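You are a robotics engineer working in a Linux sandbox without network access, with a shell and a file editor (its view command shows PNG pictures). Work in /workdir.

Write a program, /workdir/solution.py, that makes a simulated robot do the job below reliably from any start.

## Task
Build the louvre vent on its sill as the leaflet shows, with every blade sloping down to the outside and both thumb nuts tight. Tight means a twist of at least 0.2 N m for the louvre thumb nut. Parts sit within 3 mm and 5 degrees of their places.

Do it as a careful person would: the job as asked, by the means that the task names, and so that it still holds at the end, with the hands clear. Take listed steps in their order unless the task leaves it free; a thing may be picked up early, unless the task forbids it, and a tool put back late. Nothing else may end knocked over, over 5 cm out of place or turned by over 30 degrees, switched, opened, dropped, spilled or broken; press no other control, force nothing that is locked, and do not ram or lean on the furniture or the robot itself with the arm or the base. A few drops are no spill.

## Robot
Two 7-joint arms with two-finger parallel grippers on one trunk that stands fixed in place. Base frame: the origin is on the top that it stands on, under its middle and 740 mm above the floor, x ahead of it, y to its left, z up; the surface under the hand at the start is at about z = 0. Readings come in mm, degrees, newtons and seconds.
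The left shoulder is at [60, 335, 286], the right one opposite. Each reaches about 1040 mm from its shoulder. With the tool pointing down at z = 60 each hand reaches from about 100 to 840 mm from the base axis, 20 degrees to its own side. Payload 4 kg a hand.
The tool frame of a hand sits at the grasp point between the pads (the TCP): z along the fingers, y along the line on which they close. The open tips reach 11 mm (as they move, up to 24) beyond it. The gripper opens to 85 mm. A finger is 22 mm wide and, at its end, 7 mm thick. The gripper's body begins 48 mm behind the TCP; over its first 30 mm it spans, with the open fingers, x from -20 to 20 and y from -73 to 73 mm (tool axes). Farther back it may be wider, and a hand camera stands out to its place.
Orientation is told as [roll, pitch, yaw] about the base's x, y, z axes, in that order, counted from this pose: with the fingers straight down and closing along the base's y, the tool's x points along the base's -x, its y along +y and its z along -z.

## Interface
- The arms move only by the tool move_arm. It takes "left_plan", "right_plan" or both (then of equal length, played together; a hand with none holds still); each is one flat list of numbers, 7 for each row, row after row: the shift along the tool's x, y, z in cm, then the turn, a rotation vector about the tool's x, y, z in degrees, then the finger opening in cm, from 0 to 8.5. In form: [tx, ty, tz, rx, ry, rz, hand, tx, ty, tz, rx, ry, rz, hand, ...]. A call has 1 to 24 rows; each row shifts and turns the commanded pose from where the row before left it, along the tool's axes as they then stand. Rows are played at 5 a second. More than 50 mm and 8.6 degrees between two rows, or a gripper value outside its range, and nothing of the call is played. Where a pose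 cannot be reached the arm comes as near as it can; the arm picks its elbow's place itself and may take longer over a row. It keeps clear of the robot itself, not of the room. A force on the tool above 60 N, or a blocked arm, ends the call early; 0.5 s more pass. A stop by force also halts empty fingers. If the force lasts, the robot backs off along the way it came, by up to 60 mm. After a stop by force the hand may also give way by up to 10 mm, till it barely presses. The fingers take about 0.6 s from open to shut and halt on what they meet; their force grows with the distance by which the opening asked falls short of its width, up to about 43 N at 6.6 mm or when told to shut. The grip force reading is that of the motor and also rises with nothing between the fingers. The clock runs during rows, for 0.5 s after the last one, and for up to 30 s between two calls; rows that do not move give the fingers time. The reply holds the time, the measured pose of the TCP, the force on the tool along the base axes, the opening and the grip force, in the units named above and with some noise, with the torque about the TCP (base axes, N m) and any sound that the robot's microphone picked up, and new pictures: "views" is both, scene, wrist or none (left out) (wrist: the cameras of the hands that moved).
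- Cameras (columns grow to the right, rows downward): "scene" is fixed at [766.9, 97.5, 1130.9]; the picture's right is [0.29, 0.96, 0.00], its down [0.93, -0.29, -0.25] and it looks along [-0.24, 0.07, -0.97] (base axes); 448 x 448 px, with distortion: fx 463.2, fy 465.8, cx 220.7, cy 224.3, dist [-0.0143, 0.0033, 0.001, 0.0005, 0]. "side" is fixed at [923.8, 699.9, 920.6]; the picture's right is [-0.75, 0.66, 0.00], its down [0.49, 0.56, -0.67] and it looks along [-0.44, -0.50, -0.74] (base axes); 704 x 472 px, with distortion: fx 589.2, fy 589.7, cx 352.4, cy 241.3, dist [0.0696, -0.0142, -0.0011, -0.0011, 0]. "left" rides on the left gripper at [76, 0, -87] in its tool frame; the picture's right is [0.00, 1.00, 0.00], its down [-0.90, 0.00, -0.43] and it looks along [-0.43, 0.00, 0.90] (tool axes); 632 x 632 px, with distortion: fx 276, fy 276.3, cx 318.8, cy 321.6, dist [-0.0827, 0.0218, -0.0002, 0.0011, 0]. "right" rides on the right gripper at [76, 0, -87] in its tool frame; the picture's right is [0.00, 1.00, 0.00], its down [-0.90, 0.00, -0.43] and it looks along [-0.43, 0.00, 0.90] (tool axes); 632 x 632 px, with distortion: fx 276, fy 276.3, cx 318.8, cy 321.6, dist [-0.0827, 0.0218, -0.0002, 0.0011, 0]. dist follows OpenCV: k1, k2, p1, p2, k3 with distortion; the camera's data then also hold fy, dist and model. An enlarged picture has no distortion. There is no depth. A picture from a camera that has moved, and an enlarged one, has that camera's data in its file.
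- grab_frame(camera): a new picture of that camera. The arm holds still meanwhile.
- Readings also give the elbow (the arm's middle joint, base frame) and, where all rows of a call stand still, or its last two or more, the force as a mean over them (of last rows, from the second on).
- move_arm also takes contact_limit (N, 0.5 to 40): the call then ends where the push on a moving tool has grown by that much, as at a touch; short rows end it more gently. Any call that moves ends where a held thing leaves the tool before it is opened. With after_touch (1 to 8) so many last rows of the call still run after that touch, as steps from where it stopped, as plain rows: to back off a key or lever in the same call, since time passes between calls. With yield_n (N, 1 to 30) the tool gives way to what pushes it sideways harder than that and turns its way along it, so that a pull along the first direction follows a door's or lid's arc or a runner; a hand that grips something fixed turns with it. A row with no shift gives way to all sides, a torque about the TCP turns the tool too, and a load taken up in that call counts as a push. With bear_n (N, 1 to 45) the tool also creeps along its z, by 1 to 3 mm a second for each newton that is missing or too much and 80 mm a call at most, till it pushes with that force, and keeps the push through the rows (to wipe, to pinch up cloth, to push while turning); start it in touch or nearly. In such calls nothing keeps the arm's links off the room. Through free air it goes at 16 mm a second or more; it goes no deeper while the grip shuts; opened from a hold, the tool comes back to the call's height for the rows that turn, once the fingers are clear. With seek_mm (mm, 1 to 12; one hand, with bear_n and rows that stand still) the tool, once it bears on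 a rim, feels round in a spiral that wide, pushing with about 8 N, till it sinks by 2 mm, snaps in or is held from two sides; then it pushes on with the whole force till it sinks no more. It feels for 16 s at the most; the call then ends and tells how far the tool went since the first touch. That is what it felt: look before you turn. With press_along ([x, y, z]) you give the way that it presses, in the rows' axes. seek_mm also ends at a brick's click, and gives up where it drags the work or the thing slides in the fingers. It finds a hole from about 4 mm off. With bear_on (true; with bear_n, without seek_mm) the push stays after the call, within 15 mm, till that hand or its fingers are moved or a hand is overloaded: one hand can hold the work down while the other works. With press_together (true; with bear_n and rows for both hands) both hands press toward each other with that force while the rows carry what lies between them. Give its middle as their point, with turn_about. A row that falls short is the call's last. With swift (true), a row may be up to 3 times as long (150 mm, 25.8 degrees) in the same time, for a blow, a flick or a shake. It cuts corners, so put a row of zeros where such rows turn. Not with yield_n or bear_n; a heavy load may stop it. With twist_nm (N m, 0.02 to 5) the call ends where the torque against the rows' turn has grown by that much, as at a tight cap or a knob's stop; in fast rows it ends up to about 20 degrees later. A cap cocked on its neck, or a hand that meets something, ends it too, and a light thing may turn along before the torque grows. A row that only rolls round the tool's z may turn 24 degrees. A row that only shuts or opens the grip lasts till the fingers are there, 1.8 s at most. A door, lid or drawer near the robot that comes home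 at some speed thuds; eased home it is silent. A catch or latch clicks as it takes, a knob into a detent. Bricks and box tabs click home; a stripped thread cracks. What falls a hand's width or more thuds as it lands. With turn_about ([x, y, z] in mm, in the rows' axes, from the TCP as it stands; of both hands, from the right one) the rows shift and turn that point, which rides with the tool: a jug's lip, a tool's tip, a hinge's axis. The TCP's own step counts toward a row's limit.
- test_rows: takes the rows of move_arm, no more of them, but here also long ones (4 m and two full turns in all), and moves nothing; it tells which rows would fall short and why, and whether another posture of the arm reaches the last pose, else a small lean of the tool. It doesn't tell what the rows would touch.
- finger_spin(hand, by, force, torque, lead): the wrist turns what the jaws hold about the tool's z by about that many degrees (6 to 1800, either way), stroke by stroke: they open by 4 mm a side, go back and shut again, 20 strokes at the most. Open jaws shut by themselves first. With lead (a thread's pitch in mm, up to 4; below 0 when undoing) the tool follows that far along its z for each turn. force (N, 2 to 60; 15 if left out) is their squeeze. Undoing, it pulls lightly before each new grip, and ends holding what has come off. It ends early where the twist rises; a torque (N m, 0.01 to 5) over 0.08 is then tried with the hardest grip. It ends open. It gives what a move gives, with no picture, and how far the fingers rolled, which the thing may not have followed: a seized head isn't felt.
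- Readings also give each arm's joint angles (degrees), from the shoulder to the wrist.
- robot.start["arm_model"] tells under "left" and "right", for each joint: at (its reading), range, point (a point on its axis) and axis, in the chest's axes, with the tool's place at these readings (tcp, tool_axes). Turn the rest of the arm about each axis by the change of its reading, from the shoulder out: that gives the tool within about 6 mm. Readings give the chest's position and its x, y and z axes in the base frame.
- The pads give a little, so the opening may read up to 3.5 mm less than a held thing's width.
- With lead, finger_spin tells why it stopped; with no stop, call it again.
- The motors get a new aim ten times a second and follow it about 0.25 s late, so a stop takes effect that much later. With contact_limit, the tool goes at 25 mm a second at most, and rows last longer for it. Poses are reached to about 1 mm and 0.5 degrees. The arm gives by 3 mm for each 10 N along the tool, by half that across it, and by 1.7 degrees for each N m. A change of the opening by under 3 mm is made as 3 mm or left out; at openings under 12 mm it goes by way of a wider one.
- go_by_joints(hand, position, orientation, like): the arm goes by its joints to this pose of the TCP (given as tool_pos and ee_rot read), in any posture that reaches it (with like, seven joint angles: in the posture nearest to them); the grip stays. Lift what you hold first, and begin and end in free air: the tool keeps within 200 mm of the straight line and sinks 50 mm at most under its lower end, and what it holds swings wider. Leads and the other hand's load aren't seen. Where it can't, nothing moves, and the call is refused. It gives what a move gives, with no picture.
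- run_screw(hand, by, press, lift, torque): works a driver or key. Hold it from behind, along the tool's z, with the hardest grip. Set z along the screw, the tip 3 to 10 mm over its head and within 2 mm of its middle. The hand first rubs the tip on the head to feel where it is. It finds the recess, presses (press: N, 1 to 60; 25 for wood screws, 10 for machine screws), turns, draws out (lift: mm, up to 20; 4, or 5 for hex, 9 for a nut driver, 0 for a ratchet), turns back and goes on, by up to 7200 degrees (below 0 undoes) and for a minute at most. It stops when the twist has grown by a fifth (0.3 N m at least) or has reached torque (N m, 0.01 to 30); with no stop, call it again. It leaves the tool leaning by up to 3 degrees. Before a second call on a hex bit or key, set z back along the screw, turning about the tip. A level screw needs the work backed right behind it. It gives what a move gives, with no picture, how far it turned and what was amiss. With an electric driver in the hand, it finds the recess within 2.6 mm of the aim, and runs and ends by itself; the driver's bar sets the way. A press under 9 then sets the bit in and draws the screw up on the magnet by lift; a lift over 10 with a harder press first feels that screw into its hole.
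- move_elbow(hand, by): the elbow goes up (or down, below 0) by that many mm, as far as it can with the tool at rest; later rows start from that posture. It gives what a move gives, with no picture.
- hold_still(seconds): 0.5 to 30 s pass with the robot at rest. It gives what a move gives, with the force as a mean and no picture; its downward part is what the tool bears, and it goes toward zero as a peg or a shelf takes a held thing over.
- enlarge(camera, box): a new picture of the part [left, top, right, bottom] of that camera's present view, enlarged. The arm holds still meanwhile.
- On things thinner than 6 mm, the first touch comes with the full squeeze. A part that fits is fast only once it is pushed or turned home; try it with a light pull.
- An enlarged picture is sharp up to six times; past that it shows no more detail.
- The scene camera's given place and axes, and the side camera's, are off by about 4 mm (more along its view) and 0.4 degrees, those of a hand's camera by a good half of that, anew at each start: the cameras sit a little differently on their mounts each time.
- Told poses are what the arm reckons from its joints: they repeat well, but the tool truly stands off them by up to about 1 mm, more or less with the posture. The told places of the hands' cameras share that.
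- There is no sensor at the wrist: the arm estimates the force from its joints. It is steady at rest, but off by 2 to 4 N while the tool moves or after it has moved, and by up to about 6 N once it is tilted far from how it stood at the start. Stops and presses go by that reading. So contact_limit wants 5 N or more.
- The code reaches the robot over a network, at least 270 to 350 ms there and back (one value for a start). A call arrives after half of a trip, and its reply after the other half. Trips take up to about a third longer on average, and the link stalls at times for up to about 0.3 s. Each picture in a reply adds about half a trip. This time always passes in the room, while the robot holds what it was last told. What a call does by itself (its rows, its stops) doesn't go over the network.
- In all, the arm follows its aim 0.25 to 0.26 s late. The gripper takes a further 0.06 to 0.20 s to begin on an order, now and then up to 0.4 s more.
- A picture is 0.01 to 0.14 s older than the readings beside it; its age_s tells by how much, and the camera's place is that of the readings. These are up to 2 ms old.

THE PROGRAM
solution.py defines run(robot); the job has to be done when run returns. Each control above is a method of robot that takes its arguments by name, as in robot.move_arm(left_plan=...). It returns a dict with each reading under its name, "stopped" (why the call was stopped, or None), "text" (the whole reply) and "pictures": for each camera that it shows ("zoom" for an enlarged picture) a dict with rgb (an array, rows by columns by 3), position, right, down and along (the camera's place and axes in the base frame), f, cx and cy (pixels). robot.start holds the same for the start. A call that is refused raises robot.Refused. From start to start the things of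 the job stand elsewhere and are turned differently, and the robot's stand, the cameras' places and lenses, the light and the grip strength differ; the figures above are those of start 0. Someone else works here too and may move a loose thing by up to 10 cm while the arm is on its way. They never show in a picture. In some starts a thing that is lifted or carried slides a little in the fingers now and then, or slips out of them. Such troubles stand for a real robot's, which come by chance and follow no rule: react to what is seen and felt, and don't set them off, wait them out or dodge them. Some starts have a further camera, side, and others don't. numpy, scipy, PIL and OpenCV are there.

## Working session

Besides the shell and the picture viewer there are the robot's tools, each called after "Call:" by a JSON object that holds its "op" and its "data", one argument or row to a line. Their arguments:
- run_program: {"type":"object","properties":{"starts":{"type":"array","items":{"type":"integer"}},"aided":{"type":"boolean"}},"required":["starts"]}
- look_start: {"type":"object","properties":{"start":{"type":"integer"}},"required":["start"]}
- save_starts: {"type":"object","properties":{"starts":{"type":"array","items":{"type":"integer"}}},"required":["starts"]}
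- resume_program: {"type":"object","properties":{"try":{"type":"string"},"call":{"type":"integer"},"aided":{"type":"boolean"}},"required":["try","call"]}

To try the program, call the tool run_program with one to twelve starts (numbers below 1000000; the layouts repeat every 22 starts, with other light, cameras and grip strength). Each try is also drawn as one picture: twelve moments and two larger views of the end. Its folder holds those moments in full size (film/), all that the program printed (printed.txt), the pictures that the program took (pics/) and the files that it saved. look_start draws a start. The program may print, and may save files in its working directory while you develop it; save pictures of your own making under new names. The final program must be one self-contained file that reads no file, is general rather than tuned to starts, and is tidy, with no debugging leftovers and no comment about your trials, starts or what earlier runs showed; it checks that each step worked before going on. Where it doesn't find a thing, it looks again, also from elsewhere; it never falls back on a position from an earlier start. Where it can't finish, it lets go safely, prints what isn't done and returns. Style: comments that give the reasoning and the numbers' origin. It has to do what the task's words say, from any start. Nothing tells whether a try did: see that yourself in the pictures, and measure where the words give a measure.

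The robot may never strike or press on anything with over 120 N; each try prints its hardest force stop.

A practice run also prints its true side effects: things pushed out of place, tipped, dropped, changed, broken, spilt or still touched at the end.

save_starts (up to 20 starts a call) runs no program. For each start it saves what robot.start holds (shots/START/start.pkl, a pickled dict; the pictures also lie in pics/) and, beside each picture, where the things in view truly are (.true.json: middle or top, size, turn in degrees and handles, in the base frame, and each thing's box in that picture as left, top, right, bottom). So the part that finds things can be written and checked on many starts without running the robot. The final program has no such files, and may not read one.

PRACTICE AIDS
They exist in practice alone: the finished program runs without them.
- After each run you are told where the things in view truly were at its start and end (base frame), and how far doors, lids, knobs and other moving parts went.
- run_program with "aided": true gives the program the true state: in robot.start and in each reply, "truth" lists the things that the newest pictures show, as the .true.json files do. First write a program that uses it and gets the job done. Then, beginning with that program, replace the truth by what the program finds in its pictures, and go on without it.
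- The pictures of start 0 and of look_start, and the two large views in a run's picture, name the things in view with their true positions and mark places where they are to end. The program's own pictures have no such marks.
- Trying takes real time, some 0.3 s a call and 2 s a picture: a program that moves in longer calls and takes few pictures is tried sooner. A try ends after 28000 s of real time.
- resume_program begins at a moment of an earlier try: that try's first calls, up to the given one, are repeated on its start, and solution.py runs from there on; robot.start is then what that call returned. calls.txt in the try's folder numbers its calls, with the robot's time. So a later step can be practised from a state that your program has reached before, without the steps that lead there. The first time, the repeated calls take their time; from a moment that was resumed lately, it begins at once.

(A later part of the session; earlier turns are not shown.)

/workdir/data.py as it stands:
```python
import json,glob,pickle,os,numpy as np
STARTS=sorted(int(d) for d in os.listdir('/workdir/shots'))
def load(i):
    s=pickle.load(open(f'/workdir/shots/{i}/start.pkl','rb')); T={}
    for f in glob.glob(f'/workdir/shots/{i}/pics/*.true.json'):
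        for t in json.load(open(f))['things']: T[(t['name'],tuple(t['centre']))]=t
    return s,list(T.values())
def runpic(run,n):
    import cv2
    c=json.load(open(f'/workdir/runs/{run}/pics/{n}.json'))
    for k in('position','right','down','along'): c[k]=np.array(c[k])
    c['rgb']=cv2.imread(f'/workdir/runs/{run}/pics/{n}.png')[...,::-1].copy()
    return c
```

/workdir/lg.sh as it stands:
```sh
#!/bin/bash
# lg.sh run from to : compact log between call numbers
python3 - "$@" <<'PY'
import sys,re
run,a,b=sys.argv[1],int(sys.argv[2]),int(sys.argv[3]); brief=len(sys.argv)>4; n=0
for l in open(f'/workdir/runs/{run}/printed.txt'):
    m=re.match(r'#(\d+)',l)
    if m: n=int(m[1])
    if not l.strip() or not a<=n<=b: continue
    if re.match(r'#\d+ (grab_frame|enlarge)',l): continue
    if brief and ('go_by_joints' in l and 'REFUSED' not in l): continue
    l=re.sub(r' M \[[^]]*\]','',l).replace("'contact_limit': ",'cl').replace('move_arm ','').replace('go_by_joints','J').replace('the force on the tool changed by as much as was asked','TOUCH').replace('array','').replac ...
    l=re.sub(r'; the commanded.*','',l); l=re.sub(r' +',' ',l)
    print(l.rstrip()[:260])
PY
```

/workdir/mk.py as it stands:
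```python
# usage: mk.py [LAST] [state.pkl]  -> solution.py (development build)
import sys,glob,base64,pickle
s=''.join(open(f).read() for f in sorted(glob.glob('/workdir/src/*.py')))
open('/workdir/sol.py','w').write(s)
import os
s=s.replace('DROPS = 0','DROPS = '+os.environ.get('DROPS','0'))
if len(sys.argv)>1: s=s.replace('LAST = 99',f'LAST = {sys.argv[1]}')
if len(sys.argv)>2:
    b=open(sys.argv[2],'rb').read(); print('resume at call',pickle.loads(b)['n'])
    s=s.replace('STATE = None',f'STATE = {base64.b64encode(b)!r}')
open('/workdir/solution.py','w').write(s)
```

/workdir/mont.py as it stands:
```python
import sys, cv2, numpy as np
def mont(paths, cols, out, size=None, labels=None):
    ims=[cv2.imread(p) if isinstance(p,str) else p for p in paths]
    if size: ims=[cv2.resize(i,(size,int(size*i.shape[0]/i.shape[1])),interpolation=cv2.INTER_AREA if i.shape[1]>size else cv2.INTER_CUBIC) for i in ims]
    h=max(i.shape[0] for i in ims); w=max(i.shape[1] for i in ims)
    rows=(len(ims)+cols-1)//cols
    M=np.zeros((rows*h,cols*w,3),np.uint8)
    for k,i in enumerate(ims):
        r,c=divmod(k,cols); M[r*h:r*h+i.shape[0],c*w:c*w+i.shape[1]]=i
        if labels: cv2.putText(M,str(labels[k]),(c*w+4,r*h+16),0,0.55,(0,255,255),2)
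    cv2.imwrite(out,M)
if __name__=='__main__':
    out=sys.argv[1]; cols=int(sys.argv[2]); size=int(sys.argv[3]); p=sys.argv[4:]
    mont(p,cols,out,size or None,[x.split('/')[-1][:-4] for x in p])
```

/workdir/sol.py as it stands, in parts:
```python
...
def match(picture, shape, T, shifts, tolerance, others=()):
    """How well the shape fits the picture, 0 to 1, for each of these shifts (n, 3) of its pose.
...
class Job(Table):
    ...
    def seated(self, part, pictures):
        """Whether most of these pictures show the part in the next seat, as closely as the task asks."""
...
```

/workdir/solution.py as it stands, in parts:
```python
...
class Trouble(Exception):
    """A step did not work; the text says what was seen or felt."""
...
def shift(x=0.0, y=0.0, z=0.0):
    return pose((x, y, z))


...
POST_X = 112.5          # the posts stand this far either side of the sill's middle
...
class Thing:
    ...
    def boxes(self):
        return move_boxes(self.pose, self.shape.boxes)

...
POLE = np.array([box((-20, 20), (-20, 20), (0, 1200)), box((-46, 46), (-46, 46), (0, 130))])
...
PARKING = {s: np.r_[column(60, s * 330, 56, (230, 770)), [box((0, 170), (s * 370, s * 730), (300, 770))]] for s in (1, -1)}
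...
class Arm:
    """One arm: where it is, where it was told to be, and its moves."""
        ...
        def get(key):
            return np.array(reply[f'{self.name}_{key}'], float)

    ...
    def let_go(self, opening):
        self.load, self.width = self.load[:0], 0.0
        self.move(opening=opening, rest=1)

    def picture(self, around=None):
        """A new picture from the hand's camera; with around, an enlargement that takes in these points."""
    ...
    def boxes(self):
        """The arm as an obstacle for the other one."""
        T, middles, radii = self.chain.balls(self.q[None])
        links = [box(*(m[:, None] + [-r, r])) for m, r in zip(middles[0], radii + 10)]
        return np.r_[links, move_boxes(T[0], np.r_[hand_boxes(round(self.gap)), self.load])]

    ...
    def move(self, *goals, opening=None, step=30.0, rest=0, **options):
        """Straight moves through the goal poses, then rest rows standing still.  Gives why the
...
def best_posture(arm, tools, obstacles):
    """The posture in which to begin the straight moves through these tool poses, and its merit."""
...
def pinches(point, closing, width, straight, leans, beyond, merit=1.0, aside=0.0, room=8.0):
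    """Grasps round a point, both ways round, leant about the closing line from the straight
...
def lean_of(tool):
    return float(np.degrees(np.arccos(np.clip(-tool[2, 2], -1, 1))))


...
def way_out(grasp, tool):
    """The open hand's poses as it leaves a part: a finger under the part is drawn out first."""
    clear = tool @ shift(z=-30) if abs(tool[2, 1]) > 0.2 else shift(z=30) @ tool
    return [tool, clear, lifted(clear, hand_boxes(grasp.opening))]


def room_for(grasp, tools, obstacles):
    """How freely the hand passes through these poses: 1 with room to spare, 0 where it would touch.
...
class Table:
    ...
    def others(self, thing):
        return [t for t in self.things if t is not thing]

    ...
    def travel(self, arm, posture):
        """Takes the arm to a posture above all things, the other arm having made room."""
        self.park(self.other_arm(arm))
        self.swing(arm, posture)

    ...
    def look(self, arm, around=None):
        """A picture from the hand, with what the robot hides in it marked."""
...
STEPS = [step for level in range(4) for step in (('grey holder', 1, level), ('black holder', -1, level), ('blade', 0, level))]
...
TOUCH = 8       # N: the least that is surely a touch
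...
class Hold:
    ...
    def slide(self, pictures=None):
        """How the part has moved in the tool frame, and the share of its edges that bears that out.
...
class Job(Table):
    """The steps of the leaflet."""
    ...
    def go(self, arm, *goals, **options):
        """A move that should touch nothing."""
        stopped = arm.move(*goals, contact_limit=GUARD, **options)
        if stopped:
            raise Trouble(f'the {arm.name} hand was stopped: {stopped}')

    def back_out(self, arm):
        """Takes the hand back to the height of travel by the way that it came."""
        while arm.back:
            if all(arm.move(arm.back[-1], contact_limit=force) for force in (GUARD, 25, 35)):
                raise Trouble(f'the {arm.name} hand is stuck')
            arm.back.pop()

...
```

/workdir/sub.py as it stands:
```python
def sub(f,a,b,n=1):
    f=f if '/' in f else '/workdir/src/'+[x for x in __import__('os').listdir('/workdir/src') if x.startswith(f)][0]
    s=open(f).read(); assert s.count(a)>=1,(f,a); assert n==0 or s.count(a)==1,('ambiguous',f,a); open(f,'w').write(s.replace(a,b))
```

View /workdir/runs/023_start342/film.png

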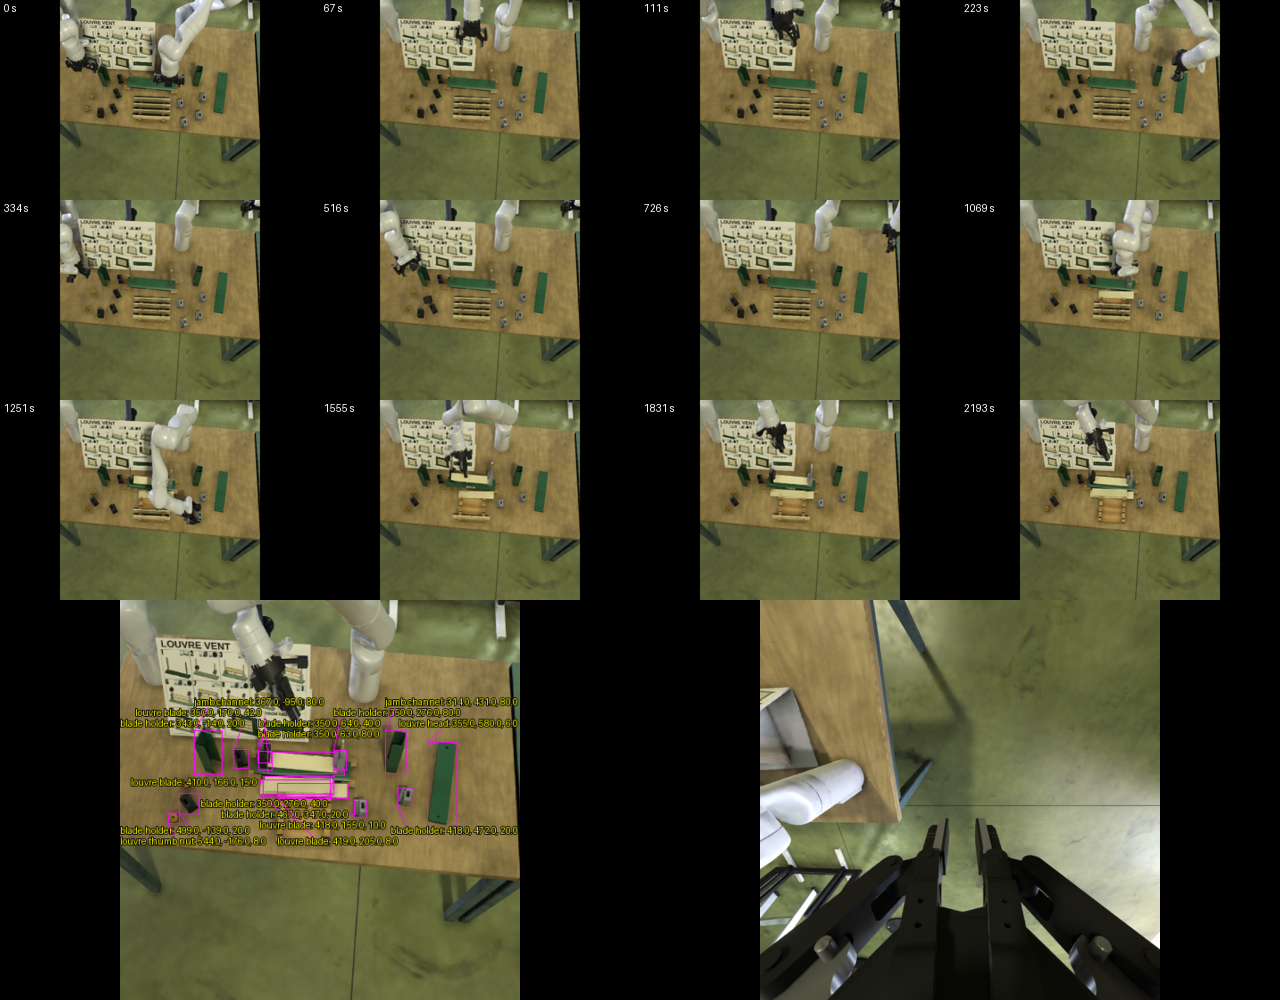

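```bash
cd /workdir && python3 mk.py 6 runs/022_start342/state_573.pkl && cat >> solution.py <<'EOF'

_g = grasps_of
def grasps_of(kind, fitting):
    return [g for g in _g(kind, fitting) if kind != 'blade' or not fitting or abs(lean_of(g.tool) - 30) < 1]
def snap(tag):
    r = ROBOT.enlarge(camera='scene', box=[110, 90, 290, 270]); cv2.imwrite(f'snap_{tag}.jpg', np.asarray(r['pictures']['zoom']['rgb'], np.uint8)[..., ::-1])
_j = Arm.go_by_joints
def gbj(self, q):
    snap(f'{ROBOT.n}a'); _j(self, q); snap(f'{ROBOT.n}b')
Arm.go_by_joints = gbj
def place(self, part, plan, fitting):
    self.travel(plan.arm, plan.place)
    for k in range(3):
        self.look(plan.arm); ROBOT.hold_still(hand='left', seconds=2) if 0 else plan.arm.move(rest=5); snap(f'{ROBOT.n}c')
    raise KeyboardInterrupt
Job.place = place
EOF
```

```text
resume at call 573
```

Call:
{"op": "resume_program", "data": {
  "try": "022_start342",
  "call": 573
}}

```text
start 342: the program ran to its end; ended at 2174 s after 26 calls; force stops 0; side effects: lv blade0 is still touched; picture: runs/024_start342/film.png
truly, at the start (base frame, mm): blade holder middle [532.0, -23.0, 20.0], turned 126.0 degrees; blade holder middle [576.0, 374.0, 20.0], turned 103.0 degrees; louvre blade middle [566.0, 195.0, 31.0], turned 93.0 degrees; blade holder middle [566.0, -90.0, 20.0], turned 96.0 degrees; blade holder middle [527.0, 452.0, 20.0], turned 94.0 degrees; louvre blade middle [531.0, 193.0, 31.0], turned 93.0 degrees; blade holder middle [343.0, -14.0, 20.0], turned 112.0 degrees; blade holder middle [467.0, 347.0, 20.0], turned 94.0 degrees; louvre blade middle [496.0, 192.0, 31.0], turned 93.0 degrees; blade holder middle [438.0, -18.0, 20.0], turned 124.0 degrees; blade holder middle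 [418.0, 472.0, 20.0], turned 81.0 degrees; louvre blade middle [461.0, 190.0, 31.0], turned 93.0 degrees; louvre head middle [363.0, 578.0, 6.0], turned 174.0 degrees; jamb channel middle [367.0, -95.0, 80.0], turned 76.0 degrees; jamb channel middle [314.0, 431.0, 80.0], turned -95.0 degrees; louvre thumb nut middle [544.0, -176.0, 8.0], turned 82.0 degrees
truly, at the end (base frame, mm): blade holder middle [339.0, 64.0, 84.0], turned 90.0 degrees; blade holder middle [345.0, 276.0, 44.0], turned 90.0 degrees; louvre blade middle [354.0, 169.0, 251.0], turned -90.0 degrees; blade holder middle [345.0, 64.0, 44.0], turned 90.0 degrees; blade holder middle [339.0, 277.0, 84.0], turned 90.0 degrees; louvre blade middle [415.0, 156.0, 10.0], turned -89.0 degrees; blade holder middle [343.0, -14.0, 20.0], turned 112.0 degrees; blade holder middle [467.0, 347.0, 20.0], turned 94.0 degrees; louvre blade middle [344.0, 169.0, 45.0], turned -90.0 degrees; blade holder middle [499.0, -139.0, 20.0], turned 135.0 degrees; blade holder middle [418.0, 472.0, 20.0], turned 81.0 degrees; louvre blade middle [419.0, 205.0, 8.0], turned 93.0 degrees; louvre head middle [355.0, 580.0, 6.0], turned 174.0 degrees; jamb channel middle [367.0, -95.0, 80.0], turned 76.0 degrees; jamb channel middle [314.0, 431.0, 80.0], turned -95.0 degrees; louvre thumb nut middle [544.0, -176.0, 8.0], turned 82.0 degrees
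                                                                                                                                                                                                                                                                                                                                                                                                                                                                                                                                                                                                                                                                                                                                                                                                                                                                                                                                                                                                                                                                                                                                                                                                                                                                                                                                                                                                                                                                                                                                                                                                                                                                                                                                                                                                                                                                                                                                                                                                                                                                                                                                                                                                                                                                                                                                                                                                                                                                                                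                                                                             
 wall 45 cpu 2 MB 128
```

```bash
cd /workdir && python3 - <<'EOF'
import cv2,glob
from mont import mont
fs=sorted(glob.glob('runs/024_start342/snap_*')); ims=[]
for f in fs:
    im=cv2.imread(f); cv2.putText(im,f[-8:-4],(10,30),0,1,(0,255,255),2); ims.append(im)
print(fs)
mont(ims,3,'v/n1.jpg',480)
EOF
```

```text
['runs/024_start342/snap_573a.jpg', 'runs/024_start342/snap_575b.jpg', 'runs/024_start342/snap_584a.jpg', 'runs/024_start342/snap_586b.jpg', 'runs/024_start342/snap_587a.jpg', 'runs/024_start342/snap_589b.jpg', 'runs/024_start342/snap_592c.jpg', 'runs/024_start342/snap_595c.jpg', 'runs/024_start342/snap_598c.jpg']
```

View /workdir/v/n1.jpg

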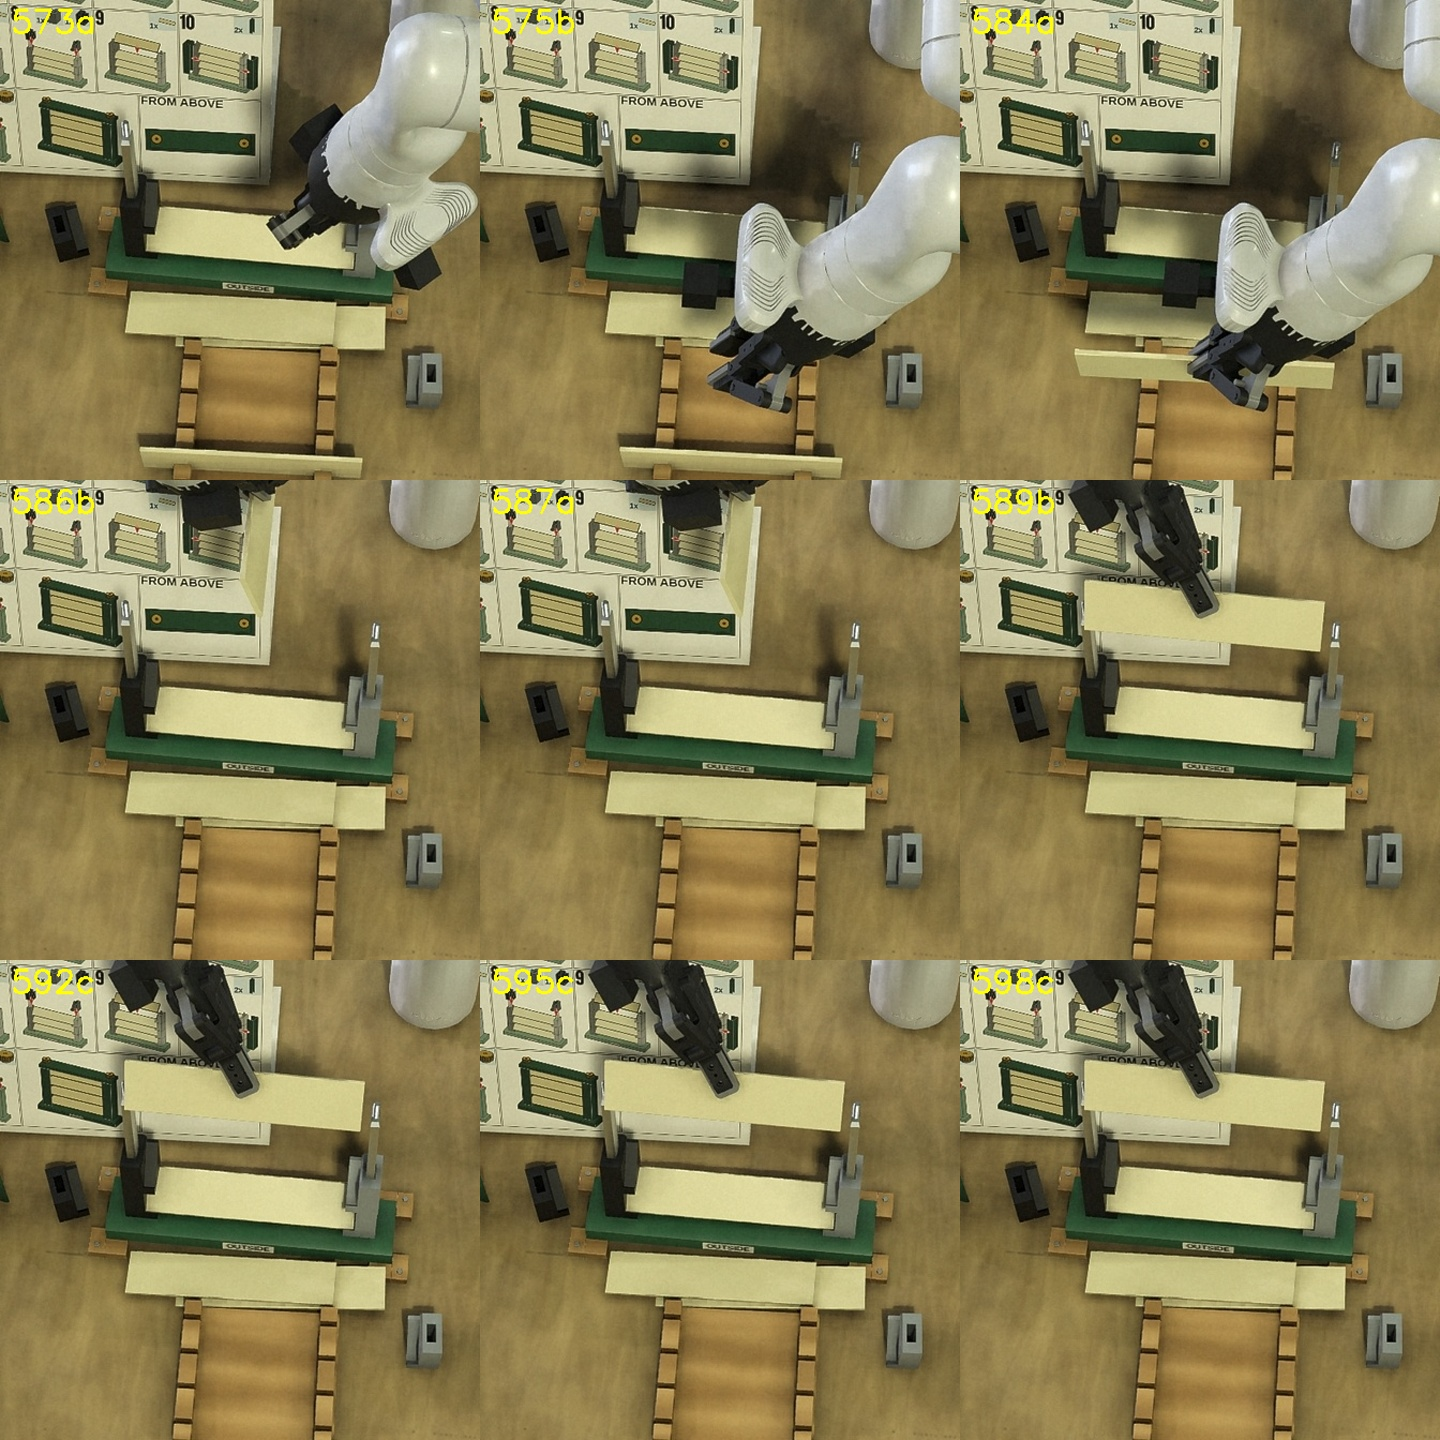

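```bash
cd /workdir && python3 - <<'EOF'
import glob,re,numpy as np
al=[]
for f in sorted(glob.glob('runs/019*/printed.txt')+glob.glob('runs/02[12]*/printed.txt')):
    n=0; low=[]
    for l in open(f):
        m=re.match(r'#(\d+)',l)
        if m: n=int(m[1])
        m=re.match(r'\s+frame ([\d.]+)',l)
        if m:
            al.append(float(m[1]))
            if al[-1]<0.72: low.append((n,al[-1]))
    print(f[5:17],low)
print(len(al),np.percentile(al,[1,3,5,10,50]))
EOF
./lg.sh 022_start342 386 400 b | cut -c1-170
```

```text
019_start201 []
019_start220 []
021_start244 []
021_start248 [(439, 0.7), (458, 0.71), (466, 0.7), (477, 0.7)]
021_start249 [(225, 0.68)]
021_start254 []
021_start257 []
021_start262 []
022_start330 []
022_start331 []
022_start332 []
022_start335 []
022_start336 []
022_start342 [(399, 0.45), (455, 0.44), (459, 0.45), (528, 0.47), (532, 0.47), (585, 0.44)]
022_start344 []
319 [0.4536 0.7054 0.74   0.78   0.88  ]
#386 1535s left {cl8} [336.4,143.4,135.4] [-35.9,-11.6,98.4] F [-0.4,2.3,1.7] gap 4.5 25.9 stopped in row 7 (left hand): TOUCH
blade: it does not get down to its ledges
#387 1536s left {cl14} [335.8,142.0,144.6] [-35.4,-12.6,97.8] F [0.8,4.9,-3.8] gap 4.5 25.6
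#388 1542s left {cl14} [338.5,137.4,273.7] [-35.8,-12.4,98.2] F [-2.2,0.0,0.2] gap 4.5 25.7
 frame 0.89 [-0.48 0.03 0.23 -0.05 0.09 -0.06]
 held blade 0.74 [-1.75 0.59 -1.85 -0.2 -1.62 -0.02]
 slide [0.48 0.04 0.75 0.03 0.74 0.04]
#393 1551s left {cl14} [337.8,139.6,145.6] [-36.2,-11.3,98.5] F [-0.4,0.0,0.1] gap 4.5 25.7
#394 1554s left {cl8} [338.2,138.7,111.0] [-35.9,-11.5,98.4] F [2.7,-1.4,0.9] gap 4.8 26.3
#395 1556s left {cl8} [337.6,138.6,105.3] [-36.0,-11.2,98.6] F [4.3,-2.1,2.8] gap 4.8 25.7
 at seat [ 1.19 -0.17 -0.63 0.2 -0.06 0.51]
#396 1558s left {} [337.9,138.7,105.1] [-36.1,-11.0,99.1] F [-0.3,-1.5,0.0] gap 20.7 0.0
#397 1561s left {cl14} [321.4,130.4,129.2] [-35.9,-11.3,98.6] F [-0.2,-1.3,1.5] gap 20.7 0.1
#398 1567s left {cl14} [320.6,130.5,267.7] [-35.8,-11.3,98.7] F [0.0,-0.3,1.0] gap 20.7 0.1
 frame 0.45 [-0.6 0.65 0.56 0.04 0.05 -0.02]
 seated blade 0.21 0.47 [-1.62 -1.59 -0.71 -3.07 0.89 0.61]
setback: the blade is not seen in its place
=== fitted 5 at call 399
```

```bash
cd /workdir && cat > e2.py <<'EOF'
from sub import sub
sub('g_', '''        return error if share > 0.4 else picture.bias
''', '''        # A standing frame shows two thirds of its edges or more in their places, a tipped one under half.
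        self.tipped |= share < 0.55 and picture.dist is not None and len(self.fitted) <= STEPS.index(('head', 0, 0))
        return error if share > 0.4 else picture.bias
''')
sub('g_', '''        slide, share = self.hold.slide()
        if fitting and share <= 0.45:
''', '''        slide, share = self.hold.slide()
        if fitting and self.tipped:
            raise Trouble('the sill does not stand as it did')
        if fitting and share <= 0.45:
''')
sub('g_', "        self.setback = False\n        self.twists", "        self.setback = self.tipped = False\n        self.twists")
sub('g_', '''    def regroup(self):
        """After a setback: the hands come up, and what is missing is looked for, first in its place."""
        for arm in self.arms:
            self.back_out(arm)
''', '''    def right_sill(self):
        """A knock can leave the sill wedged between its stops, tipped by up to 9 degrees.  Fingers
        that shut where a stud belongs push it upright; then they press it down."""
        self.tipped = False
        obstacles = np.concatenate([POLE] + [t.boxes() for t in self.others(self.sill)])
        for side in (1, -1):
            options = []
            for arm, grasp in itertools.product(self.arms, pinches(np.array([side * POST_X, 0, 190]), Y, 6, -Z, (0, -20, 20), 4, room=39)):
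                tools = way_out(grasp, self.sill.pose @ grasp.tool)[::-1]
                posture, merit = best_posture(arm, tools, np.r_[obstacles, PARKING[-arm.side]])
                options.append((merit * room_for(grasp, tools, obstacles), arm, posture, tools[-1]))
            merit, arm, posture, tool = max(options, key=lambda o: o[0])
            if merit > 0:
                self.travel(arm, posture)
                arm.back = [arm.tool]
                self.go(arm, tool, opening=85)
                for opening in (60, 45, 30, 15, 3):
                    arm.move(opening=opening, rest=1)
                arm.move(shift(z=-6) @ tool, step=1.5, contact_limit=TOUCH)
                arm.let_go(40)
                self.back_out(arm)

    def regroup(self):
        """After a setback: the hands come up, and what is missing is looked for, first in its place."""
        for arm in self.arms:
            self.back_out(arm)
        if self.tipped:
            self.right_sill()
''')
sub('z_', "vars(job).setdefault('slots', [])", "vars(job).setdefault('slots', []); vars(job).setdefault('tipped', False)")
EOF
python3 e2.py && python3 mk.py 6 runs/022_start342/state_573.pkl && cat >> solution.py <<'EOF'

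_g = grasps_of
def grasps_of(kind, fitting):
    return [g for g in _g(kind, fitting) if kind != 'blade' or not fitting or abs(lean_of(g.tool) - 30) < 1]
EOF
python3 -c "
from data import *
c=runpic('023_start342','661_zoom'); print([k for k in c if k!='rgb'], c.get('dist'))"
```

```text
resume at call 573
['position', 'right', 'down', 'along', 'f', 'cx', 'cy', 'age_s'] None
```

Call:
{"op": "resume_program", "data": {
  "try": "022_start342",
  "call": 573
}}

```text
start 342: the program ran to its end; ended at 2321 s after 83 calls; force stops 0; side effects: none; picture: runs/025_start342/film.png
truly, at the start (base frame, mm): blade holder middle [532.0, -23.0, 20.0], turned 126.0 degrees; blade holder middle [576.0, 374.0, 20.0], turned 103.0 degrees; louvre blade middle [566.0, 195.0, 31.0], turned 93.0 degrees; blade holder middle [566.0, -90.0, 20.0], turned 96.0 degrees; blade holder middle [527.0, 452.0, 20.0], turned 94.0 degrees; louvre blade middle [531.0, 193.0, 31.0], turned 93.0 degrees; blade holder middle [343.0, -14.0, 20.0], turned 112.0 degrees; blade holder middle [467.0, 347.0, 20.0], turned 94.0 degrees; louvre blade middle [496.0, 192.0, 31.0], turned 93.0 degrees; blade holder middle [438.0, -18.0, 20.0], turned 124.0 degrees; blade holder middle [418.0, 472.0, 20.0], turned 81.0 degrees; louvre blade middle [461.0, 190.0, 31.0], turned 93.0 degrees; louvre head middle [363.0, 578.0, 6.0], turned 174.0 degrees; jamb channel middle [367.0, -95.0, 80.0], turned 76.0 degrees; jamb channel middle [314.0, 431.0, 80.0], turned -95.0 degrees; louvre thumb nut middle [544.0, -176.0, 8.0], turned 82.0 degrees
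truly, at the end (base frame, mm): blade holder middle [350.0, 64.0, 80.0], turned 90.0 degrees; blade holder middle [351.0, 277.0, 40.0], turned 91.0 degrees; louvre blade middle [350.0, 169.0, 81.0], turned 90.0 degrees; blade holder middle [351.0, 64.0, 40.0], turned 90.0 degrees; blade holder middle [351.0, 277.0, 80.0], turned 90.0 degrees; louvre blade middle [415.0, 156.0, 10.0], turned -89.0 degrees; blade holder middle [343.0, -14.0, 20.0], turned 112.0 degrees; blade holder middle [467.0, 347.0, 20.0], turned 94.0 degrees; louvre blade middle [351.0, 170.0, 42.0], turned -90.0 degrees; blade holder middle [499.0, -139.0, 20.0], turned 135.0 degrees; blade holder middle [418.0, 472.0, 20.0], turned 81.0 degrees; louvre blade middle [419.0, 205.0, 8.0], turned 93.0 degrees; louvre head middle [355.0, 580.0, 6.0], turned 174.0 degrees; jamb channel middle [367.0, -95.0, 80.0], turned 76.0 degrees; jamb channel middle [314.0, 431.0, 80.0], turned -95.0 degrees; louvre thumb nut middle [544.0, -176.0, 8.0], turned 82.0 degrees
                                                                                                                                                                                                                                                                                                                                                                                                                                                                                                                                                                                                                                                                                                                                                                                                                                                                                                                                                                                                                                                                                                                                                                                                                                                                                                                                                                                                       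                                                                                                                                                                                                                                                                                                                                                                                                                                                                                                                                                                                                                                                                                                                                                                                                                                                                                                                                                                                                        
[587] blade: the sill does not stand as it did
[591] blade: the sill does not stand as it did
[601] setback: the blade did not get to its place
[634] REFUSED wall 176 cpu 5 MB 128
```

```bash
cd /workdir && python3 - <<'EOF'
from sub import sub
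sub('g_', "                if self.setback:\n", "                if self.setback or self.tipped:\n")
EOF
python3 mk.py
```

```text
(no output)
```

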